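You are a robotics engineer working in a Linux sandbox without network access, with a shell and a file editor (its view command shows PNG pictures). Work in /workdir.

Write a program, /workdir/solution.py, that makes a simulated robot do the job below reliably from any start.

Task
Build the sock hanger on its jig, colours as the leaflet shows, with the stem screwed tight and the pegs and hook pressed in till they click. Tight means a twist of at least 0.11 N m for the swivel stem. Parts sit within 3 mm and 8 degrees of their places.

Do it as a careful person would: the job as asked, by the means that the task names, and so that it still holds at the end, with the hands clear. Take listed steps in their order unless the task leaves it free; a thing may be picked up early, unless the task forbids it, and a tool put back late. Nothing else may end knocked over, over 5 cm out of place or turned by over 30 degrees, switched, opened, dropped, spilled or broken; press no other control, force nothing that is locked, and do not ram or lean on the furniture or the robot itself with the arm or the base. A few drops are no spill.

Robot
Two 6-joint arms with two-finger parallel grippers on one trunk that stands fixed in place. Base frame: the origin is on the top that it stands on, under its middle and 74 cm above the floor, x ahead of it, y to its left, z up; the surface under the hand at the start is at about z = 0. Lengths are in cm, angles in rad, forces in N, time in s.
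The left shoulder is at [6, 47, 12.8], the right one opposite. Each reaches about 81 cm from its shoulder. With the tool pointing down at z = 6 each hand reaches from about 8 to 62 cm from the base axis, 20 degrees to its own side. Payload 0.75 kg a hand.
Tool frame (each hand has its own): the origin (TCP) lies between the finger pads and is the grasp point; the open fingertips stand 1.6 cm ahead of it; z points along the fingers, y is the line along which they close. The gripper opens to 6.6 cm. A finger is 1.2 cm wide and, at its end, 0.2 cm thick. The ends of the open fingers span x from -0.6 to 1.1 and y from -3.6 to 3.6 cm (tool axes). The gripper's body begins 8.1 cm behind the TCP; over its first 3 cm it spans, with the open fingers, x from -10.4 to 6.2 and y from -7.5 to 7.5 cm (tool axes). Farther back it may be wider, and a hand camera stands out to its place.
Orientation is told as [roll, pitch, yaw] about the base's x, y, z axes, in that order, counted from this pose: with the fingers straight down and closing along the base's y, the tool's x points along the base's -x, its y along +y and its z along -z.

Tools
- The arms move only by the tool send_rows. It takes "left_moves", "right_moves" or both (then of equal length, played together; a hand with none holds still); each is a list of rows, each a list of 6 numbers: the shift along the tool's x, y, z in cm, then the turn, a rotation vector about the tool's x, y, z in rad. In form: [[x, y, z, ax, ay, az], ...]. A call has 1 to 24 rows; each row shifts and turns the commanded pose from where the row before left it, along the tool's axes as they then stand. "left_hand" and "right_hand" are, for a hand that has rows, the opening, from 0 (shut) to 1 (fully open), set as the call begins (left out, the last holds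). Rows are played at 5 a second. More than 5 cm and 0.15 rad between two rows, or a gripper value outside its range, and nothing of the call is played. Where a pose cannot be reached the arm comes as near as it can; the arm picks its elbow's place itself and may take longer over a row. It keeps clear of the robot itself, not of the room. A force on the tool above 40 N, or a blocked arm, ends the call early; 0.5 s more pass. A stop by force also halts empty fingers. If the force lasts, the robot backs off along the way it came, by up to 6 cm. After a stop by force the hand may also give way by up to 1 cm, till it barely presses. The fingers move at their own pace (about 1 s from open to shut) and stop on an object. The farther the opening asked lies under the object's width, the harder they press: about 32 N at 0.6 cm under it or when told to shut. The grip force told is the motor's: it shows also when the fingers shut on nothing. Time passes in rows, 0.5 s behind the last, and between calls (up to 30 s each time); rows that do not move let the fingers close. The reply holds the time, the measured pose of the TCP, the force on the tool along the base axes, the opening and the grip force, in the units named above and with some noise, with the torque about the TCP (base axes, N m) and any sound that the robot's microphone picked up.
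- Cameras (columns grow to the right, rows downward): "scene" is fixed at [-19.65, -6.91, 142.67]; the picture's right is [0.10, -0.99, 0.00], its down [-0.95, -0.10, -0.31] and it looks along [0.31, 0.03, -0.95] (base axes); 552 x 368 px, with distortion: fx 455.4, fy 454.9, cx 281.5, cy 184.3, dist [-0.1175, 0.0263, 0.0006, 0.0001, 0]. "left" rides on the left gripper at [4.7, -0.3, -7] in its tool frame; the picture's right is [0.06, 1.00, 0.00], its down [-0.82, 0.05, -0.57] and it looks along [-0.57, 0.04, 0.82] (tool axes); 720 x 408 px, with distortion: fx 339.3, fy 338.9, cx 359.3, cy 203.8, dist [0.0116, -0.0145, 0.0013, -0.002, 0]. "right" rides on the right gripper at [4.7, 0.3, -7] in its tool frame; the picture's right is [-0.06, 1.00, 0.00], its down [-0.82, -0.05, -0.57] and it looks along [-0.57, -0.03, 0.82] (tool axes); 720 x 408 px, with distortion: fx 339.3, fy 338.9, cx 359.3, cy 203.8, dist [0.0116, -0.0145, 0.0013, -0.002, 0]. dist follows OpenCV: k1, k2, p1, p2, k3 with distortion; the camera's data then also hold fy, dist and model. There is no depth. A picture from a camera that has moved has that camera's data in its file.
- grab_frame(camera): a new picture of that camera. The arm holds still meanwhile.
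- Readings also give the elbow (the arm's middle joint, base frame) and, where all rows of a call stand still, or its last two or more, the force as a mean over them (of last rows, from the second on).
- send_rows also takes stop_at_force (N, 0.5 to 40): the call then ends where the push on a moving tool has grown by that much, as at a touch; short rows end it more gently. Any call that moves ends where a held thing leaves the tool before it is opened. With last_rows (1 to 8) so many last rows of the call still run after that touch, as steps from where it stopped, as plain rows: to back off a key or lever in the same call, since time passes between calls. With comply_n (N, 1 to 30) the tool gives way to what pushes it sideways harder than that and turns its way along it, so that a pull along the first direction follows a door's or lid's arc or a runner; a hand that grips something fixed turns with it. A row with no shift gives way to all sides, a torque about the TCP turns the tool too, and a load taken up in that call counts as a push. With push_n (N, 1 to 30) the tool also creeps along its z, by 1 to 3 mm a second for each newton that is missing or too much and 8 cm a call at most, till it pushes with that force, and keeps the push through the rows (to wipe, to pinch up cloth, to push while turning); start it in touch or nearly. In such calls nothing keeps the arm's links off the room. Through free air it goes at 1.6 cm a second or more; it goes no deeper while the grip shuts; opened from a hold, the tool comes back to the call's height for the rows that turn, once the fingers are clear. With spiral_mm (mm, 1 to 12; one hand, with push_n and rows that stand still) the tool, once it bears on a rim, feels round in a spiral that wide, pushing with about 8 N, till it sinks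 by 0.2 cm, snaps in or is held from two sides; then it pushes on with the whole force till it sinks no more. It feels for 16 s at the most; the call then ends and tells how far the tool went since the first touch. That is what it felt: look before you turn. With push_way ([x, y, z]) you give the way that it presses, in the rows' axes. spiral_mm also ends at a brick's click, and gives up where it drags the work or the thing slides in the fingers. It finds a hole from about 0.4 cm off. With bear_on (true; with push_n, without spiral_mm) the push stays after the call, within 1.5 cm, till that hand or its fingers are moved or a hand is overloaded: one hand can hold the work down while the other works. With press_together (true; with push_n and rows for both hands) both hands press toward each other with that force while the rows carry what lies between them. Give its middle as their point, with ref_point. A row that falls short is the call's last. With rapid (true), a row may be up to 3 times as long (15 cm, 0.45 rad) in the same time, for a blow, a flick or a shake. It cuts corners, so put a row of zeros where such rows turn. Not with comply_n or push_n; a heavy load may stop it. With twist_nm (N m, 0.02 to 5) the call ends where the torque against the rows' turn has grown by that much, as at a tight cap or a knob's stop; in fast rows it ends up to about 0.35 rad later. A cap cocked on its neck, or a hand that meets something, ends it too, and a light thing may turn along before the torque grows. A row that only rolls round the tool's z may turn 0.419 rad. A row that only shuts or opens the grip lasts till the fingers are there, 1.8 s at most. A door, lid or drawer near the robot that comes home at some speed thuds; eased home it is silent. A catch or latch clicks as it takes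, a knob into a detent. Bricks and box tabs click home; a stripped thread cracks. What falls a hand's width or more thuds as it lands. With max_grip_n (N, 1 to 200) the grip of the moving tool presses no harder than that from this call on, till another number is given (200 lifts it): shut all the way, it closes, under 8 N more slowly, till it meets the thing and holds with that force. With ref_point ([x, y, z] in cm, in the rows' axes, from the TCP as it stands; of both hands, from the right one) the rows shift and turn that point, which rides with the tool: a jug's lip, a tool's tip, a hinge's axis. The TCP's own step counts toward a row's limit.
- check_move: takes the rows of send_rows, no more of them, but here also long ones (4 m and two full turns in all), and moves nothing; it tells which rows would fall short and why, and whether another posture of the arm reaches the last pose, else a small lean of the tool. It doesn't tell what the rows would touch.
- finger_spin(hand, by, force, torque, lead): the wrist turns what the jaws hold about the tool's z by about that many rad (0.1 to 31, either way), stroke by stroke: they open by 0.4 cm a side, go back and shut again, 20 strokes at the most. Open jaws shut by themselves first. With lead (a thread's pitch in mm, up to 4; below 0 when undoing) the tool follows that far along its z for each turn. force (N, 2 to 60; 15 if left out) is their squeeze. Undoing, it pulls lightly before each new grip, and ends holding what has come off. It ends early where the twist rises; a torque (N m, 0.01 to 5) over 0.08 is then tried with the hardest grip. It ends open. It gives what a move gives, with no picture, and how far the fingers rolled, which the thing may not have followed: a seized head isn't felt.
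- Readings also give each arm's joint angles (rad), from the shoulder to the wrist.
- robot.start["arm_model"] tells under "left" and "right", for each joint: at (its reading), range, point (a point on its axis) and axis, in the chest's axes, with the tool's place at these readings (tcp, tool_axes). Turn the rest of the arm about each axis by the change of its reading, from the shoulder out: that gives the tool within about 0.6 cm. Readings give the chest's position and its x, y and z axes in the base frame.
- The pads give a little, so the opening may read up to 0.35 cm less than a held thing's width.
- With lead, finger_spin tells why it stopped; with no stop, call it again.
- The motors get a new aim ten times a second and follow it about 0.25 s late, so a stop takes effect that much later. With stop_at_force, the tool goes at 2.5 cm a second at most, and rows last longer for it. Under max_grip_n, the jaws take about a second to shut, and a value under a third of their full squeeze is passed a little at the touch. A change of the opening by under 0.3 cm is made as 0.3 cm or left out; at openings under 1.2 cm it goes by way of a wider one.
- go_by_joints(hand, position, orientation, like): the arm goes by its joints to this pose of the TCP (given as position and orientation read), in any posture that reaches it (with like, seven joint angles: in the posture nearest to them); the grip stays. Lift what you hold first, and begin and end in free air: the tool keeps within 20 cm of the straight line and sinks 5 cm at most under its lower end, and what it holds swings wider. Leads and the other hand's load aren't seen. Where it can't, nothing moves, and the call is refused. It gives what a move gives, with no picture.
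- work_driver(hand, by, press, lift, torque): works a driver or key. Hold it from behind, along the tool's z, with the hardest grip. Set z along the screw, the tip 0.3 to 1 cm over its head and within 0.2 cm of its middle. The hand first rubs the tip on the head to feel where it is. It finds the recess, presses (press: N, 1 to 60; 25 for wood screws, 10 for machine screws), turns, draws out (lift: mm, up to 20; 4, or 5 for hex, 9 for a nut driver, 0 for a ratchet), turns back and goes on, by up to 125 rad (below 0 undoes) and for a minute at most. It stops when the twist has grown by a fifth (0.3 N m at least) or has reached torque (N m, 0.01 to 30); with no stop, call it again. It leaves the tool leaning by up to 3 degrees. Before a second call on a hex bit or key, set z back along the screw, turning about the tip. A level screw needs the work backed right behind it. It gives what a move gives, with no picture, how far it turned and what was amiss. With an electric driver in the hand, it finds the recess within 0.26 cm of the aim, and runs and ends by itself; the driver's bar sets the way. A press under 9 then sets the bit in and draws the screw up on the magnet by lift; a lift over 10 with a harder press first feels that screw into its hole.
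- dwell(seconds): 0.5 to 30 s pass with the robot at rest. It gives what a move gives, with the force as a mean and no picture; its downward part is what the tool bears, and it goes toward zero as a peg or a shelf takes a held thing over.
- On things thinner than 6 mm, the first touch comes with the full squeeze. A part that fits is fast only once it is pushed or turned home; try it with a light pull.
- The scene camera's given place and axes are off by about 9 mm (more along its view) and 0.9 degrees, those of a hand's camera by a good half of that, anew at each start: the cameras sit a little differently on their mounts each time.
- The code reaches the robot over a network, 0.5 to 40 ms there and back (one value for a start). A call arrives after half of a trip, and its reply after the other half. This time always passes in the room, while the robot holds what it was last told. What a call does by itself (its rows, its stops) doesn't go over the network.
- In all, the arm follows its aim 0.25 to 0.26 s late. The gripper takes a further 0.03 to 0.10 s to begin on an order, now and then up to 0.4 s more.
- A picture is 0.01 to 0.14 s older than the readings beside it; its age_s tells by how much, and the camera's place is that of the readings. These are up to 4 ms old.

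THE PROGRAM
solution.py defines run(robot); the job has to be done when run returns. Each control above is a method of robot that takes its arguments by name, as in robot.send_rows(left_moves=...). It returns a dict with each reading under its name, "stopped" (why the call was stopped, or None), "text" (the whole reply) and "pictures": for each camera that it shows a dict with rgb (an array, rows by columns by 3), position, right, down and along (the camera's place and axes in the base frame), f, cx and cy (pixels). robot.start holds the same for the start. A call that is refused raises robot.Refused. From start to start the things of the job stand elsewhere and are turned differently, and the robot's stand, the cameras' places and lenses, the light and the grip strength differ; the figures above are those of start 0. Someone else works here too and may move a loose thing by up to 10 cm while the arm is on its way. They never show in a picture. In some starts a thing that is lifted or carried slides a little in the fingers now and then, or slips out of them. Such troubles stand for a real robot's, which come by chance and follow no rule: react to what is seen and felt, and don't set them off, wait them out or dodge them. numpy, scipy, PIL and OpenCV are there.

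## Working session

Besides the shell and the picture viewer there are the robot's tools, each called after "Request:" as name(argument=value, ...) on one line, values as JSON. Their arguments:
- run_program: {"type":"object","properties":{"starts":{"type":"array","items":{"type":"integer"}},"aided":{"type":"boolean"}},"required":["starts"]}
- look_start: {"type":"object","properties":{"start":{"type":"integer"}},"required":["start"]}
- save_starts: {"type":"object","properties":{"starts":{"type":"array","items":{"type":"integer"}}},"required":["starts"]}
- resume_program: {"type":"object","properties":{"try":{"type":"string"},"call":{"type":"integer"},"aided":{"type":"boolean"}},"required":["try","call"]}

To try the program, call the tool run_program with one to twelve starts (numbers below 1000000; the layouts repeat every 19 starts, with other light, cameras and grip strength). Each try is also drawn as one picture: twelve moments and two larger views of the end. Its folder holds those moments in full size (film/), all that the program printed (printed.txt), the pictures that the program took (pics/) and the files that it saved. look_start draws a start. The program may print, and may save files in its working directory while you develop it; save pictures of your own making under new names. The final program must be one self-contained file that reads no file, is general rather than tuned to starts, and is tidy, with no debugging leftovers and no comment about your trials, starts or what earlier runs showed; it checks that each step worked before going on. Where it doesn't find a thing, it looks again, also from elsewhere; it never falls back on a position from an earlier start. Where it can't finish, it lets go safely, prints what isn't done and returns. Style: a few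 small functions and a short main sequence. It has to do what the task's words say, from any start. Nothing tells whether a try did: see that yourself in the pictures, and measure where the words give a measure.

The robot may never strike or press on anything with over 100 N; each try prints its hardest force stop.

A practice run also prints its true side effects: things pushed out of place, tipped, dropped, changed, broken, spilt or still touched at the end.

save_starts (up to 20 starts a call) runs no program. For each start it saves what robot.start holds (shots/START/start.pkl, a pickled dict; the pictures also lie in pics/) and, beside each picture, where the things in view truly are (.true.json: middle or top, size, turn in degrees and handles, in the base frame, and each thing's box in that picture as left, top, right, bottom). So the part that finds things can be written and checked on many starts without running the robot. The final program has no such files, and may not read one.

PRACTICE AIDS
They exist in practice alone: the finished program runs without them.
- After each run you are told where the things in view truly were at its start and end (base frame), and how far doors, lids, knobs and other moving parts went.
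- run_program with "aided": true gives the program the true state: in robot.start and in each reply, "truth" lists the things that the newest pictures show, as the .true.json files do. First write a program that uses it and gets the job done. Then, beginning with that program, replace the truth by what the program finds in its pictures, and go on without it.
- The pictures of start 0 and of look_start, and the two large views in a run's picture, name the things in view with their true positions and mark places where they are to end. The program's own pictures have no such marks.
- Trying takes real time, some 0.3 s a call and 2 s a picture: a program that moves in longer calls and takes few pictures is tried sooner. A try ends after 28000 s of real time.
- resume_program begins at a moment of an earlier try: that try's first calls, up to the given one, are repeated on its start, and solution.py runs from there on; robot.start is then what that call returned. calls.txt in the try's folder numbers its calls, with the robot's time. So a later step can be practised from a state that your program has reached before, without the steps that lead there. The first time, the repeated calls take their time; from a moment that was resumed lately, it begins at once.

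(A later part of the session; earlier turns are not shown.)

```bash
cd /workdir; cat src/a_base.py src/b_vision.py
```

```text
"""Builds the sock hanger on its jig: twelve pegs as the leaflet shows, then the stem, then the hook.

Lengths are in cm and angles in rad. A pose is a 4 x 4 matrix; most helpers also take stacks of poses.
"""
from collections import namedtuple
from contextlib import suppress
from itertools import product

import cv2
import numpy as np
from numpy.linalg import inv, norm
from scipy.optimize import least_squares
from scipy.spatial.transform import Rotation


class Trouble(Exception):
    """A step did not go as planned."""


class Stopped(Trouble):
    """The robot ended a move early."""


# ---------------------------------------------------------------- poses and solids

X, Y, Z = range(3)
UP = np.array([0.0, 0.0, 1.0])
CHANCE = np.random.default_rng(0)
Solid = namedtuple("Solid", "pose half radius pad")  # a box, widened by a radius round its z axis


def unit(v):
    return v / norm(v, axis=-1, keepdims=True)


def shift(*xyz):
    offset = np.stack(np.broadcast_arrays(*xyz), -1) if len(xyz) == 3 else np.asarray(xyz[0])
    pose = np.tile(np.eye(4), offset.shape[:-1] + (1, 1))
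    pose[..., :3, 3] = offset
    return pose


def turn(axis, angle):
    pose = np.tile(np.eye(4), np.shape(angle) + (1, 1))
    i, j = (axis + 1) % 3, (axis + 2) % 3
    pose[..., i, i] = pose[..., j, j] = np.cos(angle)
    pose[..., j, i], pose[..., i, j] = np.sin(angle), -np.sin(angle)
    return pose


def from_row(row):
    """The pose for a shift followed by a rotation vector."""
    pose = shift(row[..., :3])
    pose[..., :3, :3] = Rotation.from_rotvec(row[..., 3:]).as_matrix()
    return pose


def to_row(pose):
    return np.concatenate([at(pose), Rotation.from_matrix(pose[..., :3, :3]).as_rotvec()], -1)


def at(pose):
    return pose[..., :3, 3]


def carry(pose, points):
    return points @ pose[..., :3, :3].swapaxes(-1, -2) + pose[..., None, :3, 3]


def grid(*axes):
    """All combinations of the given values, one array for each axis."""
    return np.array(list(product(*axes)), float).T


def gaps(points, solid):
    """How far each point lies outside a solid's padding."""
    beyond = np.abs(carry(inv(solid.pose), points)) - solid.half
    out = np.maximum(beyond, 0)
    side = np.hypot(out[:, 0], out[:, 1]) + np.minimum(beyond[:, :2].max(1), 0) - solid.radius
    inside = np.minimum(np.maximum(side, beyond[:, 2]), 0)
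    return np.hypot(np.maximum(side, 0), out[:, 2]) + inside - solid.pad


def clearance(balls, solids, most=3.0):
    """The least gap to any solid, for each set of balls (rows of x, y, z, radius)."""
    flat = balls.reshape(-1, 4)
    gap = np.full(len(flat), most, float)
    for solid in solids:
        reach = np.abs(solid.pose[:3, :3]) @ np.add(solid.half, [solid.radius, solid.radius, 0])
        reach, middle = reach + solid.pad + most, at(solid.pose)
        near = np.flatnonzero(flat[:, Z] - flat[:, 3] < middle[Z] + reach[Z])
        for axis in (Y, X):
            near = near[np.abs(flat[near, axis] - middle[axis]) - flat[near, 3] < reach[axis]]
        gap[near] = np.minimum(gap[near], gaps(flat[near, :3], solid) - flat[near, 3])
    return gap.reshape(balls.shape[:-1]).min(-1)


def skin(sections, step, radius):
    """Balls over the surface of a block given by its cross-sections (z, x0, x1, y0, y1)."""
    def spaced(a, b):
        return np.linspace(a, b, int(np.max(np.abs(np.subtract(b, a))) / step) + 2)
    levels = np.vstack([spaced(a, b)[:-1] for a, b in zip(sections, sections[1:])] + [sections[-1]])
    return np.array([(x, y, z, radius) for z, x0, x1, y0, y1 in levels
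                     for x in spaced(x0, x1) for y in spaced(y0, y1)
                     if x in (x0, x1) or y in (y0, y1) or z == levels[0][0]])


def carry_balls(pose, balls):
    points = carry(pose, balls[:, :3])
    return np.concatenate([points, np.broadcast_to(balls[:, 3:], points.shape[:-1] + (1,))], -1)


# ---------------------------------------------------------------- the arms

OPEN = 6.6
TIP = 1.6  # the fingertips' place along the tool's z
FINGER = skin([(TIP, -.42, .82, 0, .2), (-3.8, -2.1, 2.9, 0, 2.2), (-5, -1.8, 2.6, 0, 2.4),
               (-7.5, -1.5, 2.3, 0, 2.4)], 1.2, 0.02)
FINGER_CORNERS = np.vstack([grid((-.45, .85), (0, .25), [TIP]).T, grid((-1.8, 2.2), (0, 2.2), (-3.8, -7)).T])
PALM = np.vstack([skin([(-7.5, -1.3, 2.3, -7.5, 7.5), (-9.8, -1.3, 2.3, -7.5, 7.5)], 1.9, 0.2),
                  skin([(-7.2, 2.3, 6.3, -1.1, 1.1), (-9.6, 2.3, 6.3, -1.1, 1.1)], 1.4, 0.1),
                  skin([(-9.7, -10.2, 2, -3.3, 3.3), (-13.7, -11.6, 2, -3.3, 3.3)], 2.3, 0.5),
                  [(0, 0, z, 3.6) for z in (-15, -18, -21)]])
FOREARM = np.array([(x, 0, 0, 3.8) for x in range(0, 30, 3)], float)
LOWEST = np.array([-2.9, -1.7, 0.45, -2.95, 0.35, -2.97])  # the wrist stays bent one way
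HIGHEST = np.array([2.9, 1.15, 2.95, 2.95, 2.12, 2.97])
DEAD_BAND = np.array([5, 8, 7, 2.5, 1.7, 4]) * 1e-3  # how far friction makes each joint trail its aim
GIVE = np.array([3, 3, 5, 12, 15, 30]) * 1e-5  # rad for each N cm on a joint
TRANSIT_ROOM = 2.0


def hand(width):
    finger = FINGER + [0, width / 2, 0, 0]
    return np.vstack([finger, finger * [1, -1, 1, 1], PALM])


class Arm:
    """One arm: its kinematics, corrected by calibration, and its moves."""

    def __init__(self, robot, side):
        self.robot, self.side = robot, side
        self.sign = 1 if side == "left" else -1
        self.shoulder = np.add(robot.start["arm_model"][side]["point"][1], [0, 0, 12.8])
        self.errors = np.zeros(18)  # of the joints' zeros, the shoulder's pose and the camera's pose
        self.load = self.hold = None  # the part in the fingers, and its pose in the tool's frame
        self.read(robot.start)
        self.aim, self.sag = self.q, np.zeros(6)

    def links(self, q):
        """Poses of the upper arm, the forearm and the tool for joint angles free of error."""
        q = np.moveaxis(q, -1, 0)
        upper = shift(self.shoulder) @ turn(Z, -self.sign * q[0]) @ turn(Y, q[1])
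        fore = upper @ shift(6, 0, 30) @ turn(Y, q[2] - np.pi / 2)
        wrist = turn(X, -self.sign * q[3]) @ turn(Y, q[4]) @ turn(X, -self.sign * q[5])
        return upper, fore, fore @ shift(30, 0, 0) @ wrist @ shift(20, 0, 0) @ turn(Y, np.pi / 2)

    def footing(self):
        return shift(self.shoulder) @ from_row(self.errors[6:12]) @ shift(-self.shoulder)

    def tool(self, q=None):
        """Where the tool truly is at these readings of the joints."""
        return self.footing() @ self.links((self.q if q is None else q) + self.errors[:6])[2]

    def joints(self, pose, slack=0):
        """Readings that put the tool at a pose; NaN if it is out of reach."""
        pose = inv(self.footing()) @ pose
        x, y, z = np.moveaxis(at(pose) - 20 * pose[..., :3, Z] - self.shoulder, -1, 0)
        out, upper, kink = np.hypot(x, y), np.hypot(6, 30), np.arctan2(6, 30)
        span = np.hypot(out, z)
        with np.errstate(invalid="ignore"):
            lift = np.pi / 2 - np.arctan2(z, out) - np.arccos((span ** 2 + 36) / (2 * upper * span)) - kink
            elbow = np.pi - np.arccos((1836 - span ** 2) / (60 * upper)) + kink
        swing = np.arctan2(y, x)
        w = turn(Y, np.pi / 2 - lift - elbow) @ turn(Z, -swing) @ pose @ turn(Y, -np.pi / 2)
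        q = np.stack([-self.sign * swing, lift, elbow, -self.sign * np.arctan2(w[..., 1, 0], -w[..., 2, 0]),
                      np.arccos(w[..., 0, 0].clip(-1, 1)), -self.sign * np.arctan2(w[..., 0, 1], w[..., 0, 2])], -1)
        q = q - self.errors[:6]
        return np.where(((q > LOWEST - slack) & (q < HIGHEST + slack)).all(-1, keepdims=True), q, np.nan)

    def jacobian(self, q):
        poses = self.links(q + np.vstack([np.zeros(6), 1e-5 * np.eye(6)]))[2]
        return to_row(inv(poses[0]) @ poses[1:]).T / 1e-5

    def balls(self, q, width, loaded=True):
        """The forearm, the hand and what it holds, as balls."""
        _, fore, tool = (self.footing() @ link for link in self.links(q + self.errors[:6]))
        balls = hand(width)
        if self.load and loaded:
            balls = np.vstack([balls, carry_balls(self.hold, self.load.kind.balls)])
        return np.concatenate([carry_balls(tool, balls), carry_balls(fore, FOREARM)], -2)

    def fingers(self):
        """The corners of each finger."""
        return [carry(self.tool(), (FINGER_CORNERS + [0, self.width / 2, 0]) * [1, side, 1]) for side in (1, -1)]

    def solids(self, q=None):
        """The arm as an obstacle for the other one."""
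        upper, fore, tool = self.links((self.q if q is None else q) + self.errors[:6])
        return [Solid(upper @ shift(3, 0, 15), (6, 4, 19), 0, 3),
                Solid(fore @ shift(15, 0, 0), (18, 4, 4), 0, 3),
                Solid(tool @ shift(.4, 0, -3), (3, 4.5, 4.6), 0, 2),
                Solid(tool @ shift(2.5, 0, -8.6), (3.8, 7.5, 1.3), 0, 2.5),
                Solid(tool @ shift(-4, 0, -12), (7.5, 3.3, 2.3), 0, 2.5),
                Solid(tool @ shift(0, 0, -18), (0, 0, 5), 3.6, 2.5),
                *([Solid(tool @ self.hold, (0, 0, 7.5), 2.5, 1)] if self.load else [])]

    def read(self, reply):
        """Takes in a reply; the joints' coarse readings are sharpened by that of the tool's pose."""
        self.reply, self.width = reply, reply[self.side + "_width"]
        roll, pitch, yaw = reply[self.side + "_orientation"]
        told = shift(reply[self.side + "_position"]) @ turn(Z, yaw) @ turn(Y, pitch) @ turn(X, roll)
        q = np.delete(reply[self.side + "_joint angles"], 2)
        weights = np.array([.1, .1, .1, 1, 1, 1])
        slope = weights[:, None] * self.jacobian(q)
        miss = weights * to_row(inv(self.links(q)[2]) @ told @ turn(Y, np.pi))
        self.q = q + np.linalg.solve(slope.T @ slope + np.eye(6), slope.T @ miss)

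    def spaced(self, corners, fine=1):
        """Joint angles through the corners, near enough to each other to be played as rows."""
        path = []
        for a, b in zip(corners, corners[1:]):
            poses = self.links(np.linspace(a, b, 9))[2]
            steps = to_row(inv(poses[:-1]) @ poses[1:])
            count = 8 * max(norm(steps[:, :3], axis=1).max() / 4, norm(steps[:, 3:], axis=1).max() / .12)
            path.extend(np.linspace(a, b, int(max(count, np.abs(b - a).max() / .15) * fine) + 2)[1:])

    def play(self, aims, width=None, **options):
        """Sends the motors through a list of aims. Returns whether a click was heard."""
        aims, self.clicked = self.spaced([self.aim, *aims]), False
        if width is not None:
            options[self.side + "_hand"] = min(width / OPEN, 1.0)
        for part in np.split(aims, range(24, len(aims), 24)):
            poses = self.links(np.vstack([self.aim, part]))[2]
            options[self.side + "_moves"] = np.round(to_row(inv(poses[:-1]) @ poses[1:]), 7).tolist()
            self.read(self.robot.send_rows(**options))
            self.clicked |= any(word in str(self.reply.get("heard")) for word in ("snap", "click"))
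            self.aim = part[-1]
            if self.reply["stopped"] or "out of reach" in self.reply["text"] or norm(self.aim - self.q) > .4:
                self.aim = self.q
                raise Stopped(self.reply["stopped"] or "the %s arm did not follow" % self.side)
        return self.clicked

    def follow(self, path, **options):
        """Moves the joints along a path, aiming beyond it by their sag and their friction; and learns the sag."""
        start, way, aims = self.q, np.zeros(6), []
        for before, q in zip([start, *path], path):
            way = np.clip(way + (q - before) / .002, -1, 1)
            aims.append(q + self.sag + DEAD_BAND * way)
        self.play([*aims, aims[-1]], **options)
        lag, gone = self.aim - self.q - self.sag, norm((path[-1] - start)[:5])
        change = np.where(np.abs(self.q - start) > .003, lag - DEAD_BAND * way, lag - lag.clip(-DEAD_BAND, DEAD_BAND))
        if norm(self.reply[self.side + "_wrist_force"]) < 14:
            self.sag = self.sag + np.clip(min(.6 + gone, 1) * change, -.008 - .05 * gone, .008 + .05 * gone)

    def slide(self, goal, step=1.5, **options):
        self.follow(self.line(goal, step), **options)

    def line(self, goal, step):
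        """Joint angles along the straight line from the tool's pose to another."""
        start = self.tool()
        move = to_row(inv(start) @ goal)
        count = int(max(norm(move[:3]) / step, norm(move[3:]) / .08)) + 1
        path = self.joints(start @ from_row(np.linspace(0, 1, count + 1)[1:, None] * move), slack=.07)
        if not (np.abs(np.diff([self.q, *path], axis=0)) < .7).all():
            raise Trouble("the %s arm cannot follow the line" % self.side)
        return path

    def trace(self, poses, within=.2):
        """Goes gently through the poses, correcting the tool's place at each."""
        for pose in poses:
            misses = [norm(at(self.tool()) - at(pose))]
            while len(misses) < 2 or misses[-1] > within and len(misses) < 6:
                self.slide(pose, np.clip(misses[-1] / 3, .15, .6), stop_at_force=22)
                misses.append(norm(at(self.tool()) - at(pose)))
                if len(misses) > 3 and misses[-1] > max(.55, .7 * misses[-3]):
                    raise Trouble("something is in the way of the %s hand" % self.side)

    def press(self, goal):
        """Pushes straight down to the goal and ever harder, if need be afresh. Returns whether it clicked there."""
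        for most in (24, 29, 34):
            path = self.line(goal, .3) + self.sag
            give = GIVE * (-UP @ goal[:3, :3] @ self.jacobian(path[-1])[:3])
            clicked = self.play(path + np.linspace(3, 8, len(path))[:, None] * give)
            for force in range(12, 53, 4):
                short = (self.tool() - goal)[Z, 3]
                if short < -.5 or self.reply[self.side + "_wrist_force"][Z] > most:
                    break
                if clicked:
                    self.play([path[-1] + force * give] * 2)
                    break
                clicked = self.play([path[-1] + force * give] * 2)
            self.play([self.q + self.sag] * 2)
            if clicked or abs(short) > .8:
                break
            self.trace([shift(0, 0, short + .4) @ goal], .1)
        return clicked and abs(short) < .5

    def grip(self, width, **options):
        self.play([self.aim] * 2, width, **options)

    def route(self, goal, solids, width):
        """Corners of a free path to the goal: straight if it can be, else by ever wider detours."""
        ends = clearance(self.balls(np.array([self.q, goal]), width), solids)
        for attempt in range(400):
            size = min(0.15 + attempt / 60, 1.5)
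            detour = CHANCE.normal([0, -.18, -.3, 0, 0, 0], [.25, .2, .25, .3, .4, .5], (2, 6)) * size
            along = np.sort(CHANCE.uniform(-.5, 1.5, (2, 1)), 0).clip(0, 1)
            vias = (self.q + along * (goal - self.q) + detour).clip(LOWEST, HIGHEST)
            corners = [self.q, *vias[:(attempt > 0) + (attempt > 10)], goal]
            path = self.spaced(corners, fine=2)
            gone = np.cumsum(norm(np.diff([self.q, *path], axis=0), axis=1)) * 4
            need = np.minimum(np.minimum(ends[0] + gone, ends[1] + gone[-1] - gone) - .3, TRANSIT_ROOM)
            if all((clearance(self.balls(path[k::3], width), solids) >= need[k::3]).all()
                   for k in range(min(3, len(path)))):
                return corners
        raise Trouble("no free way for the %s arm" % self.side)

    def travel(self, goal, solids, width=None):
        corners = self.route(goal, solids, max(self.width, width or 0))
        self.follow(self.spaced(np.repeat(corners, 2, 0)[1:-1]), width=width)  # a pause keeps corners from being cut


# ---------------------------------------------------------------- pictures

def ramp(value, low, high):
    return np.clip((value - low) / (high - low), 0, 1)


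def hull(pixels):
    return pixels[cv2.convexHull(pixels.astype(np.float32), returnPoints=False)[:, 0]]


COLOURS = {  # ramps on a pixel's tones, counted from those of the table; the lowest of them counts
    "blue": lambda r, b, light: [ramp(1.6 * b - r, .2, .8)],
    "red": lambda r, b, light: [ramp(r + .8 * b, .4, .8), ramp(light, -2.6, -2.2)],
    "yellow": lambda r, b, light: [ramp(-b, .12, .42), ramp(-b - r, -.14, .06)],
    "white": lambda r, b, light: [ramp(r + b + .15 * light, .14, .34), ramp(r + b, .1, .2), ramp(b - .5 * r, -.2, -.1),
                                  ramp(r - .5 * b, -.15, -.03), ramp(light, -.8, -.4)],
    "shaded white": lambda r, b, light: [ramp(r + b, .07, .22), ramp(b - .5 * r, -.2, -.08),
                                         ramp(r - .5 * b, -.12, -.02), ramp(light, -1.3, -.9)],
    "wood": lambda r, b, light: [ramp(r - .6 * b, .06, .2), ramp(r + b, -.35, -.15), ramp(r + b, .75, .55)],
    "black": lambda r, b, light: [ramp(light, .1, -.7), ramp(r, .03, .11), ramp(r, .8, .6)],
}


class View:
    """A picture freed of distortion, with its camera's pose and maps of the colours in it."""

    def __init__(self, picture, arm):
        self.focal = np.array([picture["f"], picture.get("fy", picture["f"])])
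        self.middle = np.array([picture["cx"], picture["cy"]])
        self.size = picture["rgb"].shape[1::-1]
        lens = np.vstack([np.c_[np.diag(self.focal), self.middle], UP])
        bend = np.array(picture.get("dist", [0.0] * 5))
        maps = cv2.initUndistortRectifyMap(lens, bend, None, lens, self.size, cv2.CV_32FC1)
        self.rgb = cv2.remap(picture["rgb"], *maps, cv2.INTER_LINEAR, borderMode=cv2.BORDER_REPLICATE)
        told = shift(picture["position"])
        told[:3, :3] = Rotation.from_matrix(np.c_[picture["right"], picture["down"], picture["along"]]).as_matrix()
        self.arm, self.q, self.mount = arm, arm.q, inv(arm.links(arm.q)[2]) @ told
        self.fingers, self.maps = arm.fingers(), {}
        self.place()
        self.uncover()

    def uncover(self):
        """Takes the whole picture into account again, but for its rim and the hand's own fingers."""
        self.clear = np.pad(np.ones(np.subtract(self.size[::-1], 6), np.uint8), 3)
        for points in self.fingers:
            self.hide(points)

    def place(self):
        self.pose = self.arm.tool(self.q) @ self.mount @ from_row(self.arm.errors[12:])

    def project(self, points, camera=None):
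        local = carry(inv(self.pose if camera is None else camera), points)
        return local[..., :2] / np.maximum(local[..., 2:], 0.5) * self.focal + self.middle

    def onto(self, pixels, height, camera=None):
        """Where the pixels' rays meet a level plane."""
        camera = self.pose if camera is None else camera
        rays = np.c_[(pixels - self.middle) / self.focal, np.ones(len(pixels))] @ camera[:3, :3].T
        return at(camera) + rays * (height - camera[Z, 3]) / np.minimum(rays[:, 2:], -1e-3)

    def hide(self, points):
        """Leaves the part of the picture that a convex thing covers out of account."""
        corners = hull(self.project(points)).astype(np.int32)
        cv2.fillConvexPoly(self.clear, corners, 0)
        cv2.polylines(self.clear, [corners], True, 0, 5)

    def tones(self):
        """Logarithms of red over green, blue over green, and green."""
        red, green, blue = cv2.split(np.log(cv2.GaussianBlur(self.rgb + np.float32(4), (0, 0), .7)))
        return red - green, blue - green, green

    def table_tone(self):
        """The commonest of the greenish tones in the picture."""
        tones, tone = np.dstack(self.tones())[::6, ::6].reshape(-1, 3), np.array([-.2, -.13, 0])
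        for _ in range(4):
            tone = np.median(tones[np.argsort(norm((tones - tone)[:, :2], axis=1))[:len(tones) // 5]], 0)
        return tone

    def colour(self, name, blur=0):
        """How surely each pixel has that colour, from 0 to 255."""
        if name not in self.maps:
            tones = [tone - np.float32(table) for tone, table in zip(self.tones(), self.arm.table_tone)]
            self.maps[name] = (255 * np.min(COLOURS[name](*tones), 0)).astype(np.uint8)
        return cv2.GaussianBlur(self.maps[name], (0, 0), blur) if blur else self.maps[name]

    def index(self, points):
        """Where the points show in the flattened picture; those beyond it fall on its rim."""
        lens = np.vstack([np.c_[np.diag(self.focal), self.middle + .5], UP]) @ inv(self.pose)[:3]
        column, row, depth = (lens[:, :3] @ points.reshape(-1, 3).T + lens[:, 3:]).astype(np.float32)
        column, row = ((along / np.maximum(depth, 1e-3)).clip(0, size - 1).astype(np.int32)
                       for along, size in zip((column, row), self.size))
        return (row * self.size[0] + column).reshape(points.shape[:-1])


def evidence(views, colour, points, blur=0):
    """How much each point has the colour, from 0 to 1, in the views that see it; and whether any does."""
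    total, seen = np.zeros((2,) + points.shape[:-1], np.uint16)
    for view in views:
        index = view.index(points)
        total += np.take(view.colour(colour, blur) * view.clear, index)
        seen += np.take(view.clear, index)
    return total / np.maximum(seen, 1) / 255, seen > 0


def fit(views, colour, outline, spread, blurs):
    """Finds the numbers, each near zero, with which a shape covers just what has its colour.

    outline(view, numbers, pixels) tells how far the pixels lie outside the shape, in pixels.
    """
    steps = np.zeros(len(spread) + 1)

    def outside(view, steps, pixels):  # the last number widens the shape, as colours bleed
        return outline(view, steps[:-1] * spread, pixels) - .2 * steps[-1]
    for blur in blurs:
        samples = []
        for view in views:
            pixels = band(view, lambda pixels: outside(view, steps, pixels), 2 * blur + 1)
            pixels = CHANCE.permutation(pixels)[:int(6000 / blur)]
            samples.append((view, pixels, view.colour(colour, blur / 2)[pixels[:, 1], pixels[:, 0]] / 255))

        def misfit(trial):
            return np.concatenate([.5 - .5 * np.tanh(outside(view, trial, pixels) / blur) - shade
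                                   for view, pixels, shade in samples] + [trial])
        steps = least_squares(misfit, steps, max_nfev=6, ftol=1e-3, xtol=1e-3, loss="soft_l1", f_scale=.3).x
    return steps[:-1] * spread


def band(view, outside, width):
    """The pixels in clear view that lie within some width of an outline."""
    coarse = np.mgrid[3:view.size[0] - 3:7, 3:view.size[1] - 3:7].reshape(2, -1).T
    coarse = coarse[np.abs(outside(coarse)) < width + 5]
    pixels = (coarse[:, None] + np.mgrid[-3:4, -3:4].reshape(2, -1).T).reshape(-1, 2)
    return pixels[(np.abs(outside(pixels)) < width) & (view.clear[pixels[:, 1], pixels[:, 0]] > 0)]


# ---------------------------------------------------------------- the ring, and calibration on it

RING_BOTTOM, RING_TOP = 7.6, 8.35
EYES = np.array([(radius * np.cos(k * np.pi / 4), radius * np.sin(k * np.pi / 4), RING_TOP)
                 for radius, first in ((6, 1), (11.5, 0), (11.5, 1)) for k in range(first, 8, 2)])
ERROR_SPREAD = np.repeat([.05, .05, .3, .005, .6, .01], 3)


def ring_outside(x, y):
    """How far points lie outside the ring, seen from above."""
    x, y = np.maximum(np.abs(x), np.abs(y)), np.minimum(np.abs(x), np.abs(y))
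    out = np.hypot(x, y)
    eye = np.min([np.hypot(x - a, y - b) for a, b, _ in EYES[::4]], 0)
    parts = [np.abs(out - 11.5) - .37, np.abs(out - 6) - .335, np.maximum(y - .445, out - 11.5),
             eye - 1.4, out - 1.8]
    return np.maximum(np.min(parts, 0), .975 - eye)


def ring_match(view, poses, blur):
    """How well the ring, at each of some poses, matches the blue in a view."""
    points = np.random.default_rng(0).uniform([-14, -14, 8], [14, 14, 8], (500, 3))
    pattern = ramp(ring_outside(points[:, X], points[:, Y]), .6, -.2)
    blue = evidence([view], "blue", carry(poses, points), blur)[0]
    blue, pattern = blue - blue.mean(1, keepdims=True), pattern - pattern.mean()
    return blue @ pattern / (norm(blue, axis=1) + 1) / norm(pattern)


def find_ring(view, around, reach, yaws):
    """The ring's pose as a view shows it, or None."""
    x, y = grid(*[np.arange(-reach, reach, .6)] * 2)
    blur = .35 * view.focal[0] / norm(at(view.pose) - at(around))
    places = around @ shift(x, y, 0)
    places = places[np.argsort(-evidence([view], "blue", at(places) + 8 * UP, 2 * blur)[0])[:150]]
    poses = np.concatenate([places @ turn(Z, yaw) @ shift(0, 0, z) for yaw in yaws for z in (-1, 0, 1)])
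    match = ring_match(view, poses, blur)
    return poses[match.argmax()] if match.max() > .3 else None


def camera_by_ring(view, ring, blurs=(7, 4, 2.5, 1.3, 1.3)):
    """The camera's pose in the ring's frame, found from a near guess at the ring's pose; or None."""
    camera = inv(ring) @ view.pose
    pivot = shift(0, 0, norm(at(camera) - 8 * UP))

    def outline(view, row, pixels):
        trial = camera @ pivot @ from_row(row) @ inv(pivot)
        low, high = view.onto(pixels, RING_BOTTOM, trial), view.onto(pixels, RING_TOP, trial)
        points = np.array([low, (low + high) / 2, high])
        return ring_outside(points[..., X], points[..., Y]).min(0) * view.focal[0] / norm(low - at(trial), axis=1)
    row = fit([view], "blue", outline, np.array([2, 2, 2, .1, .1, .1]), blurs)
    camera = camera @ pivot @ from_row(row) @ inv(pivot)
    return camera if ring_match(view, (view.pose @ inv(camera))[None], 2)[0] > .5 else None


def solve_errors(arms, ring, sightings):
    """Sets the arms' errors so that their cameras' poses agree with those that the ring showed.

    Returns the ring's pose and how badly each sighting fits.
    """
    ahead, scales = shift(0, 0, 25), np.array([.03, .03, .05, .004, .004, .002])

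    def ring_at(steps):
        return ring @ shift(3 * steps[-3], 3 * steps[-2], 0) @ turn(Z, .1 * steps[-1])

    def misfit(steps):
        for arm, errors in zip(arms, steps[:-3].reshape(2, -1)):
            arm.errors = errors * ERROR_SPREAD
        for view, _ in sightings:
            view.place()
        misses = [inv(ring_at(steps) @ camera @ ahead) @ view.pose @ ahead for view, camera in sightings]
        return np.r_[(to_row(np.array(misses)) / scales).ravel(), steps]
    steps = np.r_[np.concatenate([arm.errors / ERROR_SPREAD for arm in arms]), 0, 0, 0]
    steps = least_squares(misfit, steps, loss="soft_l1", f_scale=3, max_nfev=12, ftol=1e-4).x
    return ring_at(steps), norm(misfit(steps)[:-len(steps)].reshape(-1, 6), axis=1)
```

```bash
cd /workdir; cat src/c_things.py src/d_bench.py
```

```text
# ---------------------------------------------------------------- the things, and how they are found

class Kind:
    """The shape of a thing, made of convex pieces, and the ways in which it may stand or lie."""

    def __init__(self, name, rests, rods=(), boxes=(), inside=None, outside=()):
        self.name, self.rests, self.solids, self.pieces, balls = name, rests, list(boxes), [], []
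        for solid in boxes:
            self.pieces.append(carry(solid.pose, grid(*[(-half, half) for half in solid.half]).T))
        for a, b in np.array(rods, float):
            length, around = norm(b[:3] - a[:3]), np.arange(16) * np.pi / 8
            pose = shift((a + b)[:3] / 2) @ turn(Y, np.arctan2(b[X] - a[X], b[Z] - a[Z]))
            self.solids.append(Solid(pose, (0, 0, length / 2), (a[3] + b[3]) / 2, 0))
            self.pieces.append(carry(pose, np.array([(r * np.cos(t), r * np.sin(t), z) for t in around
                                                     for z, r in ((-length / 2, a[3]), (length / 2, b[3]))])))
            balls.extend(np.linspace(a, b, int(length) + 3)[1:-1])
        self.balls = np.array(balls)
        self.inside = self.balls[:, :3] if inside is None else np.array(inside, float)
        self.outside = np.array(outside, float).reshape(-1, 3)

    def outline(self, view, pose, pixels):
        """How far the pixels lie outside the thing's picture."""
        distances = []
        for piece in self.pieces:
            corners = hull(view.project(carry(pose, piece)))
            normals = unit(np.roll(corners, -1, 0) - corners)[:, ::-1] * [1, -1]
            distances.append((pixels @ normals.T - (corners * normals).sum(1)).max(1))
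        return np.min(distances, 0)


def drum(z0, r0, z1, r1):
    return (0, 0, z0, r0), (0, 0, z1, r1)


def box(x, y, z, *half):
    return Solid(shift(x, y, z), half, 0, 0)


STAND_TOP = 7.4
ARC = [(2.1 * np.cos(t), 0, 5.3 + 2.1 * np.sin(t), .42) for t in np.linspace(-np.pi / 2, 3.5, 10)]
PEG = Kind("peg", [shift(0, 0, 1.25) @ turn(Y, -1.44)],
           rods=[drum(-.7, 1.2, .7, 1.2), drum(-1.7, .85, 0, .87), drum(-6.9, .4, -1, .65)],
           inside=[(0, y, z) for y in (-.8, 0, .8) for z in (-.35, .35)] + [(0, 0, -z) for z in np.arange(1.3, 6.7, .7)],
           outside=[(0, y * side, z) for side in (1, -1) for y, z in
                    ((.6, 1.6), (1.9, 0), (1.3, -2.8), (1.2, -4), (1.1, -5.2), (1.1, -6.3), (.3, -7.7))])
STEM = Kind("stem", [shift(0, 0, 3.7), shift(0, 0, STAND_TOP + 3.7), shift(0, 0, 1.3) @ turn(Y, np.pi / 2)],
            rods=[drum(-3.7, 1.3, 1.3, 1.3), drum(0, .38, 2.5, .38)],
            inside=grid((-.7, .7), (-.7, .7), (-3, -1, 1)).T, outside=grid((-2.5, 2.5), (-2.5, 2.5), (-1, 1)).T)
HOOK = Kind("hook", [shift(0, 0, 1.5), shift(0, 0, STAND_TOP + 1.5), shift(0, 0, 1.1) @ turn(X, 1.66)],
            rods=[drum(-1.5, 1.1, .85, 1.1), drum(0, .45, 3.4, .42), *zip(ARC, ARC[1:])])
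STAND = Kind("stand", [shift(0, 0, STAND_TOP)], boxes=[box(0, 0, -3.7, 11, 5.8, 3.7)],
             inside=grid((-10, -7, -2.7, 2.7, 7, 10), (-4.8, 0, 4.8), [0]).T,
             outside=np.vstack([grid((-9, -3, 3, 9), (-7.3, 7.3), [0]).T, grid((-12.5, 12.5), (-4, 0, 4), [0]).T]))
STAND.solids = [box(0, 0, -.7, 11, 5.8, .7), box(0, 0, -7.2, 11, 5.8, .2),  # its long sides are open
                box(10.3, 0, -3.7, .7, 5.8, 3.7), box(-10.3, 0, -3.7, .7, 5.8, 3.7)]
LEAFLET = Kind("leaflet", [turn(Y, np.pi / 6) @ shift(0, 0, 13)],
               boxes=[box(.1, 0, 2.5, .1, 21, 15),
                      Solid(shift(0, 0, -13) @ turn(Y, -np.pi / 6) @ shift(10, 0, .1), (9.6, 21, .1), 0, 0)],
               inside=np.vstack([grid([0], (-19.5, -11, -1, 9, 19.5), (-11, -2.5, 2.5, 10.5)).T]),
               outside=np.vstack([grid([-.5], (-18, -9, 0, 9, 18), [-14]).T, grid([0], (-23, 23), (-11, -7, -3)).T]))
JIG = Kind("jig", [], rods=[drum(0, 13, 1.2, 13), drum(0, 12.05, RING_TOP, 12.05), drum(RING_TOP, .9, 10.2, .9),
                            *[((x, y, RING_BOTTOM, 1.4), (x, y, z, 1.4)) for x, y, z in EYES[4:]]])
FOOT = Kind("foot", [], rods=[drum(0, 7, 17, 7)], boxes=[Solid(shift(0, 0, 0), (3, 2, 9), 8.8, 0)])
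MAST = Kind("mast", [], rods=[drum(0, 6, 8, 6), ((0, 0, 0, 3.5), (-3, 0, 20, 3.5))])
FLAT = (.5, .5, 0, 0, 0, .2)  # how freely a thing shifts and turns in a fit


class Thing:
    def __init__(self, kind, colour, pose):
        self.kind, self.colour, self.pose = kind, colour, pose

    def __str__(self):
        return "%s %s" % (self.colour, self.kind.name)

    def solids(self, pad=0):
        return [solid._replace(pose=self.pose @ solid.pose, pad=pad) for solid in self.kind.solids]

    def hide_in(self, views):
        for view, piece in product(views, self.kind.pieces):
            view.hide(carry(self.pose, piece))

    def match(self, views, poses=None):
        """How much more the thing's colour shows inside it than around it, and how much of it is in view."""
        poses = self.pose if poses is None else poses
        inside, seen = evidence(views, self.colour, carry(poses, self.kind.inside))
        outside = evidence(views, self.colour, carry(poses, self.kind.outside))[0]
        return inside.mean(-1) - outside.sum(-1) / max(len(self.kind.outside), 1), seen.mean(-1)

    def lacks(self, view):
        """How much of the thing is in view but has not its colour."""
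        inside, seen = evidence([view], self.colour, carry(self.pose, self.kind.inside))
        return np.mean(seen & (inside < .2))

    def refine(self, views, spread, frame=np.eye(4), blurs=(5, 2.5, 1.3)):
        """Fits the pose to the views; the spread tells how freely it may shift and turn along a frame's axes."""
        free, pivot = np.flatnonzero(spread), shift(at(self.pose) - at(frame)) @ frame

        def moved(numbers):
            return pivot @ from_row(np.bincount(free, numbers, 6)) @ inv(pivot) @ self.pose
        self.pose = moved(fit(views, self.colour, lambda view, numbers, pixels: self.kind.outline(view, moved(numbers), pixels),
                              np.array(spread)[free], blurs))


def find(views, kind, colour, count):
    """Up to so many things of a kind and colour, the clearest first. They are then hidden in the views."""
    step = .5 if len(kind.balls) else 1.5
    x, y = grid(np.arange(3, 75, step), np.arange(-56, 56, step))
    rests = np.repeat([shift(0, 0, rest[Z, 3]) @ shift(-at(rest)) @ rest for rest in kind.rests], len(x), 0)
    places = np.tile(shift(x, y, 0), (len(kind.rests), 1, 1))
    likely = evidence(views, colour, at(places) + at(rests))[0] > .45
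    poses = (places[likely] @ turn(Z, np.arange(0, 6.2, np.pi / 18))[:, None] @ rests[likely]).reshape(-1, 4, 4)
    found = []
    for _ in range(count + 3):
        match = Thing(kind, colour, None).match(views, poses)[0]
        poses = poses[np.argsort(-match)[:min(np.sum(match > .3), 3000)]]
        if len(found) == count or not len(poses):
            break
        thing = Thing(kind, colour, poses[0])
        near = sorted(views, key=lambda view: norm(at(view.pose) - at(poses[0])) / (thing.match([view])[1] + .01))
        thing.refine(near[:4], FLAT)
        if thing.match(views)[0] > .45:
            found.append(thing)
            thing.hide_in(views)
        poses = poses[norm(at(poses) - at(poses[0]), axis=1) > 1]
    return found


# ---------------------------------------------------------------- the bench

WALLS = [box(82, 0, 50, 10, 90, 50), box(30, 67, 50, 90, 10, 50), box(30, -67, 50, 90, 10, 50),
         Solid(shift(-2, 0, 50), (0, 0, 50), 6, 0)]
TABLE = box(30, 0, -5, 90, 90, 5)
UNSEEN = [box(45, 0, 8, 37, 50, 9), box(70, 0, 14, 15, 40, 14)]  # kept clear of till the things are found
PARK = np.array([.15, -.35, 1.55, 0, 1.7, 0])
WANTED = [(STEM, "black", 1), (HOOK, "blue", 1), (STAND, "wood", 2), (LEAFLET, "white", 1),
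          (PEG, "red", 4), (PEG, "yellow", 4), (PEG, "white", 4)]
AROUND = np.arange(0, 6.2, np.pi / 4)


def cameras(target, azimuths, tilts, distances, rolls=np.arange(-3, 3.2, .4)):
    """Poses of a camera that looks at a point."""
    azimuth, tilt, distance, roll = grid(azimuths, tilts, distances, rolls)
    return shift(target) @ turn(Z, azimuth) @ turn(Y, tilt) @ shift(0, 0, distance) @ turn(X, np.pi) @ turn(Z, roll)


class Bench:
    """The two arms, and what is known of the things between them."""

    def __init__(self, robot):
        self.robot, self.arms = robot, [Arm(robot, "left"), Arm(robot, "right")]
        self.fixed = [Thing(FOOT, None, shift(6, 47, 0)), Thing(FOOT, None, shift(6, -47, 0)),
                      Thing(MAST, None, shift(-2, 0, 0))]
        self.ring, self.loose, self.unseen = None, [], UNSEEN
        self.placed, self.begun = {}, None  # the parts on the ring, by their seats; and the seat last worked on
        self.move, self.failed = None, []  # the move last begun, and those that led to trouble
        for arm in self.arms:
            view = View(robot.start["pictures"][arm.side], arm)
            arm.mount, arm.table_tone = view.mount, view.table_tone()

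    def other(self, arm):
        return self.arms[arm is self.arms[0]]

    def things(self):
        return self.fixed + list(self.placed.values()) + self.loose

    def all(self, kind, colour):
        return [thing for thing in self.loose if (thing.kind, thing.colour) == (kind, colour)]

    def solids(self, but=()):
        return WALLS + self.unseen + [solid for thing in self.things() if thing not in but for solid in thing.solids()]

    def go(self, arm, q, width=None):
        arm.travel(q, [TABLE, *self.solids(), *self.other(arm).solids()], width)

    def park(self, *arms):
        for arm in arms:
            if np.abs(arm.q - PARK).max() > .15:
                self.go(arm, PARK)

    def picture(self, arm):
        return View(self.robot.grab_frame(camera=arm.side)["pictures"][arm.side], arm)

    def postures(self, arm, poses):
        """The postures that put the arm's camera at the poses; NaN unless they are well clear of everything."""
        q, solids = arm.joints(poses @ inv(arm.mount)), [TABLE, *self.solids(), *self.other(arm).solids()]
        able = np.flatnonzero(np.isfinite(q[:, 0]))
        q[able[clearance(arm.balls(q[able], OPEN), solids) < 2.5]] = np.nan
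        return q

    def look(self, arm, poses, costs=0):
        """A view from the best of some camera poses, in a list that is empty if none can be reached."""
        q = self.postures(arm, poses)
        costs = costs + .1 * norm(q - arm.q, axis=1)
        if np.isnan(costs).all():
            return []
        self.go(arm, q[np.nanargmin(costs)], OPEN)
        return [self.picture(arm)]

    def look_across(self, arm, part, sides):
        """A view from one of some sides on a part above the ring, with nothing before it nor the leaflet behind."""
        points = carry(part.pose, part.kind.balls[[0, len(part.kind.balls) // 2, -1], :3])
        points[:, Z] = np.maximum(points[:, Z], RING_TOP + 1)
        poses = cameras(points.mean(0), sides, (.85, 1, 1.15), (18, 22, 27))

        def blocked(solids, shares):
            spots = np.linspace(*shares, 12)[:, None] * (at(poses)[:, None, None] - points[:, None]) + points[:, None]
            return np.mean(clearance(np.insert(spots, 3, 0, -1), solids) < 0, 1)
        holder, leaflet = self.other(arm), self.all(LEAFLET, "white")[0]
        before = [*self.solids([part]), *(solid._replace(pad=.3) for solid in holder.solids()[3:6])]
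        costs = 3 * blocked(before, (.1, .9)) + 2 * blocked(leaflet.solids(2.5), (0, -1.8))
        views = self.look(arm, poses, costs + .03 * norm(at(poses) - points[0], axis=1) + .5 * poses[:, Z, Z] ** 2)
        if part.colour == "white":
            leaflet.hide_in(views)
        for view in views:
            view.colour("shaded white")
            view.maps["white"] = view.maps["shaded white"]
        return views

    def look_down(self, spots):
        views = []
        for arm in self.arms:
            self.park(self.other(arm))
            mine = [spot for spot in spots if (spot[Y] > 0) == (arm.sign > 0)]
            while mine:
                mine.sort(key=lambda spot: -norm(spot - at(arm.tool())[:2]))
                views += self.look(arm, cameras([*mine.pop(), 0], AROUND[::2], (0, .15, .3), (33, 37)))
        return views

    def find_things(self, views):
        """Finds everything anew. Returns how many things are missing."""
        self.loose, missing = [], 0
        for view in views:
            view.uncover()
        for thing in self.things():
            thing.hide_in(views)
        for kind, colour, count in WANTED:
            count -= sum((part.kind, part.colour) == (kind, colour) for part in self.placed.values())
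            self.loose += find(views, kind, colour, count)
            missing += count - len(self.all(kind, colour))
        return missing

    def survey(self):
        """Looks the bench over; where things are missing, also along the stands and the jig, and farther out."""
        self.loose, self.unseen = [], UNSEEN
        views = self.look_down(grid((16, 31, 46), (-40, -27, -14, 14, 27, 40)).T)
        for arm in self.arms:
            views += self.look(arm, cameras([55, 8 * arm.sign, 8], (2.8, 3.1, 3.4), (.5, .7, .9), (26, 31)))
            self.park(arm)
        if self.find_things(views):
            edges = np.vstack([grid((-7, 7), (-9, 9), [0]).T, grid((-14, 14), [0], [0]).T])
            spots = [carry(stand.pose, edges) for stand in self.all(STAND, "wood")]
            spots.append(at(self.ring @ turn(Z, AROUND) @ shift(16, 0, 0)))
            views += self.look_down(np.vstack(spots)[:, :2])
            if self.find_things(views):
                views += self.look_down(np.vstack([grid((24, 40, 56), (-50, 50)).T, grid([57], (-33, -17, 17, 33)).T]))
                self.find_things(views)
        if len(self.all(STAND, "wood")) < 2 or not self.all(LEAFLET, "white"):
            raise Trouble("the stands and the leaflet were not all found")
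        self.unseen = []

    def check(self, view):
        """Brings what is known into line with a new view."""
        for thing in self.things():
            if thing in self.loose:
                match, seen = thing.match([view])
                if seen > .3 and match < .3 * seen and thing.kind is not PEG:
                    raise Trouble("the %s is not where it was" % thing)
                if thing.kind is PEG and seen > .3 and (seen > .8 or match < .5 * seen):
                    self.loose.remove(thing)
                    continue
                if seen > .5:
                    thing.refine([view], FLAT)
            thing.hide_in([view])
        for kind, colour, count in WANTED[-3:]:
            count -= sum((part.kind, part.colour) == (kind, colour) for part in self.placed.values())
            known, found = self.all(kind, colour), find([view], kind, colour, count)
            self.loose = [thing for thing in self.loose if thing not in known[count - len(found):]] + found


def varied(postures, count):
    """So many of the postures, as unlike each other as can be."""
    postures = postures[np.isfinite(postures[:, 0])]
    chosen = [postures[0]]
    for _ in range(count):
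        apart = norm((postures[:, None] - chosen) * [2, 2, 2, 1, 1, .4], axis=-1).min(1)
        chosen.append(postures[apart.argmax()])
    return sorted(chosen[1:], key=lambda q: q[5])


def locate_ring(bench):
    """The ring's rough pose."""
    for arm in bench.arms:
        bench.go(arm, PARK, OPEN)
        arm.table_tone = bench.picture(arm).table_tone()
    for x, y in ((35, 0), (27, 8), (27, -8), (43, 8), (43, -8)):
        arm = bench.arms[y < 0]
        bench.park(bench.other(arm))
        for view in bench.look(arm, cameras([x, y, 8], AROUND, (.1, .3, .5), [35])):
            ring = find_ring(view, shift(x, y, 0), 20, np.arange(-.75, .8, .15))
            if ring is not None:
                return shift(0, 0, -ring[Z, 3]) @ ring
    raise Trouble("the ring was not found")


def calibrate(bench):
    """Looks at the ring from many postures, to learn its pose and the errors of the arms' readings."""
    ring, sightings, misses = locate_ring(bench), [], []
    for arm in bench.arms:
        bench.park(bench.other(arm))
        poses = cameras(at(ring) + 8 * UP, AROUND, (.1, .4, .7), (22, 27, 33), np.arange(-3, 3.2, .7))
        for q in varied(bench.postures(arm, poses), 10):
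            bench.go(arm, q, OPEN)
            view = bench.picture(arm)
            rough = find_ring(view, ring, 7, (-.08, 0, .08))
            camera = None if rough is None else camera_by_ring(view, rough)
            if camera is not None:
                sightings.append((view, camera))
                ring, misses = solve_errors(bench.arms, ring, sightings)
    if np.sum(np.less(misses, 8)) < 16:
        raise Trouble("the views of the ring do not agree")
    bench.ring = ring
    bench.fixed.append(Thing(JIG, None, ring))
```

```bash
cd /workdir; cat src/e_handling.py
```

```text
# ---------------------------------------------------------------- taking parts up and laying them down

Move = namedtuple("Move", "score room arm q poses width part hold")
Grip = namedtuple("Grip", "along opening tilts skews")  # along: how far below the part's origin; angles in degrees
APPROACH = shift(0, 0, -np.array([10, 6.5, 4, 2, 0]))
AMPLE, ENOUGH = .8, .3  # room round the hand
MOUNTING_GRIPS = {PEG: Grip(0, 3.3, (50, 57, 64, 70), [0]), STEM: Grip(0, 4.4, (26, 36, 50, 65), [0]),
                  HOOK: Grip(0, 4.2, (26, 36, 50, 65), [0])}
ANY_TILT = (-112, -97, -82, -67, -52, 52, 67, 82, 97, 112)
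FREEING_GRIPS = [Grip(0, 3.2, ANY_TILT, [0]),
                 *(Grip(along, 2.2, ANY_TILT, (-30, -15, 0, 15, 30)) for along in (2.4, 3.6, 4.8))]


def best(moves):
    return max(filter(None, moves), key=lambda move: move.score, default=None)


def choose(bench, arms, paths, width, solids, costs=0, part=None, holds=None, loaded=False):
    """Of some paths for a hand, the one with the most room less its cost; None if no arm can follow any."""
    shape, moves, steps = hand(width), [], paths.shape[1] - loaded
    lowest = (paths[:, -1, Z, :3] @ shape[:, :3].T - shape[:, 3]).min(1) + paths[:, -1, Z, 3]
    for arm in arms:
        q, around = arm.joints(paths), [*solids, *bench.other(arm).solids(PARK)]
        able = np.flatnonzero((np.abs(np.diff(q, axis=1)) < .5).all((1, 2)) & (lowest > .13))
        price = costs + .04 * norm(q[:, 0] - arm.q, axis=1)
        price += .4 * sum(norm(q[:, 0] - move.q, axis=1) < .4 for move in bench.failed if move.arm is arm)
        rooms, checked = np.full(len(q), AMPLE), np.zeros(len(q), int)
        while len(able):  # only the paths that may still win are checked further, from their ends back
            top = able[np.argsort((price - rooms)[able])[:60]]
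            if checked[top[0]] == steps:
                k = top[0]
                hold = None if holds is None else holds[k]
                moves.append(Move(rooms[k] - price[k], rooms[k], arm, q[k, 0], paths[k], width, part, hold))
                break
            top = top[checked[top] < steps]
            checked[top] += 1
            balls = arm.balls(q[top, -checked[top]], width, loaded)
            rooms[top] = np.minimum(rooms[top], clearance(balls, around, AMPLE))
    return best(moves)


def plan_grasp(bench, part, grip):
    spins = np.arange(0, 6.2, np.pi / (2 if part.kind is HOOK else 18))
    spin, tilt, skew, depth = grid(spins, np.radians(grip.tilts), np.radians(grip.skews), (.9, 1.2))
    holds = shift(.2, 0, depth) @ turn(Y, np.pi + tilt) @ turn(Z, spin) @ shift(0, 0, grip.along)
    spot = shift(at(part.pose @ shift(0, 0, -grip.along)))
    tools = spot @ turn(Z, skew) @ inv(spot) @ part.pose @ inv(holds)
    good = tools[:, Z, Z] < -.7 + .3 * (part.pose[Z, Z] > .9)
    costs = .5 * (depth - .9) + .3 * np.abs(skew) + .8 * np.abs(tools[:, Z, Y]) + .3 * tools[:, Z, Z] + .1 * np.abs(tilt)
    solids = bench.solids([part]) + part.solids(-.8)
    return choose(bench, bench.arms, tools[good, None] @ APPROACH, grip.opening, solids, costs[good], part, holds[good])


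def plan_push(bench, peg):
    """A stroke of the shut fingertips that slides a peg along what hems it in, out into the open."""
    pegs = [thing for thing in bench.loose if thing.kind is PEG]
    walls = bench.solids(pegs)
    heading, stroke = grid(np.r_[-1.6:-.3:.3, -.2:.25:.1, .4:1.7:.3], (4, 7, 10, 13))
    ways = shift(at(peg.pose)) @ turn(Z, heading + np.arctan2(-peg.pose[Y, Z], -peg.pose[X, Z]))
    steps = np.linspace(0, 1, 8)[:, None, None] * stroke[:, None] * ways[:, :3, X]
    rooms = clearance(carry_balls(shift(steps + .3 * UP) @ peg.pose, peg.kind.balls), walls)
    gain = clearance(np.c_[at(peg.pose) + steps[-1], 0 * stroke][:, None], walls, 4) + 2 * rooms[-1]
    free = np.flatnonzero(rooms.min(0) > min(rooms[0, 0], 0) - .25)
    k, facing, lean, rake = grid(free, AROUND[::2], np.arange(-.6, .7, .15), (-.3, 0, .3))
    k = k.astype(int)
    starts = ways[k] @ shift(-1.6 - .8 * np.abs(np.sin(heading[k])) - .5 * np.abs(np.cos(facing)), 0, -.55)
    tools = starts @ turn(X, lean) @ turn(Y, np.pi + rake) @ turn(Z, facing) @ shift(-.2, 0, -TIP)
    strokes = shift(np.array([.4, .75, 1.1])[:, None] * steps[-1][k, None]) @ tools[:, None]
    good = clearance(carry_balls(tools, hand(0)[:2 * len(FINGER)]), [s for other in pegs for s in other.solids()]) > .15
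    paths = np.concatenate([tools[:, None] @ APPROACH, strokes], 1)
    costs = (.01 * stroke - .08 * gain)[k] + .1 * np.hypot(lean, rake)
    return choose(bench, bench.arms, paths[good], 0, walls, costs[good], peg)


def plan_pick(bench, parts):
    """What to do first to get one of the parts, and with which move: take it, or free a peg, or push one out."""
    pegs = [part for part in parts if part.kind is PEG]
    beside = [thing for thing in bench.loose if thing.kind is PEG and thing not in parts and
              any(clearance(carry_balls(thing.pose, PEG.balls), part.solids()) < 2.5 for part in parts)]
    options = []
    for action, moves in (("take", (plan_grasp(bench, part, MOUNTING_GRIPS[part.kind]) for part in parts)),
                          ("free", (plan_grasp(bench, peg, grip) for peg in pegs for grip in FREEING_GRIPS)),
                          ("push", (plan_push(bench, peg) for peg in pegs)),
                          ("free", (plan_grasp(bench, peg, grip) for peg in beside for grip in FREEING_GRIPS))):
        move = best(moves)
        if move and move.room > ENOUGH:
            return action, move
        options += [(action, move)] if move and move.room > -ENOUGH else []
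    if not options:
        raise Trouble("the part cannot be reached" if parts else "the part was not found")
    return max(options, key=lambda option: option[1].room)


def begin(bench, move):
    bench.move = move
    bench.park(bench.other(move.arm))
    bench.go(move.arm, move.q, move.width)


def aim(bench, kind, colour):
    """Brings a hand to the start of the best move, looks from there and plans anew, till the plan stands."""
    for looks in range(7):
        action, move = plan_pick(bench, bench.all(kind, colour))
        stands = looks and norm((move.q - move.arm.q)[:5]) < .25
        begin(bench, move if stands else move._replace(width=max(move.width, 3.3)))
        if stands:
            return action, move
        bench.check(bench.picture(move.arm))
    raise Trouble("the looks at the %s %s do not agree" % (colour, kind.name))


def take(bench, move):
    """Grips the part and draws it clear."""
    arm = move.arm
    try:
        arm.trace(move.poses[1:3], .3)
        arm.trace(move.poses[3:], .15)
        arm.grip(0)
        if arm.width < .3:
            raise Trouble("the fingers missed the %s" % move.part)
        arm.load, arm.hold = move.part, move.hold
        bench.loose.remove(move.part)
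        way_out = plan_lift(bench, arm)
    except Trouble:
        arm.load = None
        arm.grip(move.width)
        arm.slide(move.poses[0])
        raise
    arm.trace(way_out[[2, 4]], .45)
    arm.slide(way_out[-1])


def plan_lift(bench, arm):
    """Poses that raise what has been gripped, first drawing it sideways if something overhangs it."""
    tool = arm.tool()
    heading, pull, back, twist = grid(np.arange(0, 6.2, np.pi / 8), (0, 1, 2.5, 4, 6), (0, .5, 1), (-.6, -.3, 0, .3, .6))
    aside = pull[:, None] * np.c_[np.cos(heading), np.sin(heading), 0 * pull]
    rise = UP - back[:, None] * (UP + tool[:3, Z])
    steps = [shift(at(tool) + up * rise + share * aside) @ turn(Z, share * twist) @ shift(-at(tool))
             for up, share in ((0, 0), (1, .3), (2, .7), (3, 1), (4.5, 1), (6, 1), (7.5, 1), (10, 1))]
    costs = .03 * pull + .1 * back + .2 * np.abs(twist)
    move = choose(bench, [arm], np.stack(steps, 1) @ tool, arm.width, bench.solids(), costs, loaded=True)
    if move is None or move.room < -.5:
        raise Trouble("the %s cannot be lifted" % arm.load)
    return move.poses


def lay_down(bench, arm):
    """Lays the held part on a free spot of the table, where it is easy to take again."""
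    part, grip = arm.load, MOUNTING_GRIPS[arm.load.kind]
    x, y, yaw = grid(np.arange(12, 56, 3), np.arange(-45, 46, 3), AROUND)
    rests = shift(x, y, .1) @ turn(Z, yaw) @ part.kind.rests[0]
    again = rests @ turn(Z, np.pi) @ inv(shift(.2, 0, .9) @ turn(Y, np.pi + np.radians(grip.tilts[1])))
    good = clearance(carry_balls(rests, part.kind.balls), bench.solids()) > 2.9
    good &= np.isfinite(arm.joints(again[:, None] @ APPROACH)).all((1, 2))
    rests, again = rests[good], again[good]
    costs = .015 * norm(at(rests) - at(arm.tool()), axis=1) - .3 * clearance(carry_balls(again, hand(4)), bench.solids())
    k, spin, pitch = grid(np.argsort(costs)[:40], np.arange(0, 6.2, np.pi / 12), (0, .15, .4, .8))
    foot = shift(part.kind.balls[part.kind.balls[:, Z].argmin(), :3])
    tools = rests[k.astype(int)] @ foot @ turn(Y, pitch) @ inv(foot) @ turn(Z, spin) @ inv(arm.hold)
    costs = costs[k.astype(int)] + 2 * np.abs(tools[:, Z, Y]) + 4 * pitch + .3 * tools[:, Z, Z]
    paths = shift(0, 0, np.array([10, 5, 1.5, 0])) @ tools[:, None]
    move = choose(bench, [arm], paths, grip.opening, bench.solids(), costs)
    if move is None:
        raise Trouble("no place was found to lay the %s down" % part)
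    begin(bench, move._replace(width=None))
    with suppress(Trouble):
        arm.trace(move.poses[2:], .25)
    bench.loose.append(let_go(arm))
    arm.slide(move.poses[0])


def let_go(arm):
    """Opens the fingers. Returns the part, with the pose that it was left in."""
    part, part.pose = arm.load, arm.tool() @ arm.hold
    arm.grip(MOUNTING_GRIPS[part.kind].opening)
    arm.load = None
    return part


def push(move):
    arm = move.arm
    try:
        arm.trace(move.poses[1:5], .15)
        arm.trace(move.poses[5:], .3)
    finally:
        arm.slide(arm.tool() @ APPROACH[0])
    move.part.pose = shift(.85 * (at(move.poses[-1]) - at(move.poses[4]))) @ move.part.pose


def fetch(bench, kind, colour):
    """Takes up a part with a grip that it can be mounted with. Returns the arm that holds it."""
    for _ in range(8):
        action, move = aim(bench, kind, colour)
        if action == "push":
            push(move)
            for view in bench.look_down([at(move.part.pose)[:2]]):
                bench.check(view)
            continue
        take(bench, move)
        if action == "take":
            return move.arm
        lay_down(bench, move.arm)
    raise Trouble("no %s %s could be got free" % (colour, kind.name))
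```

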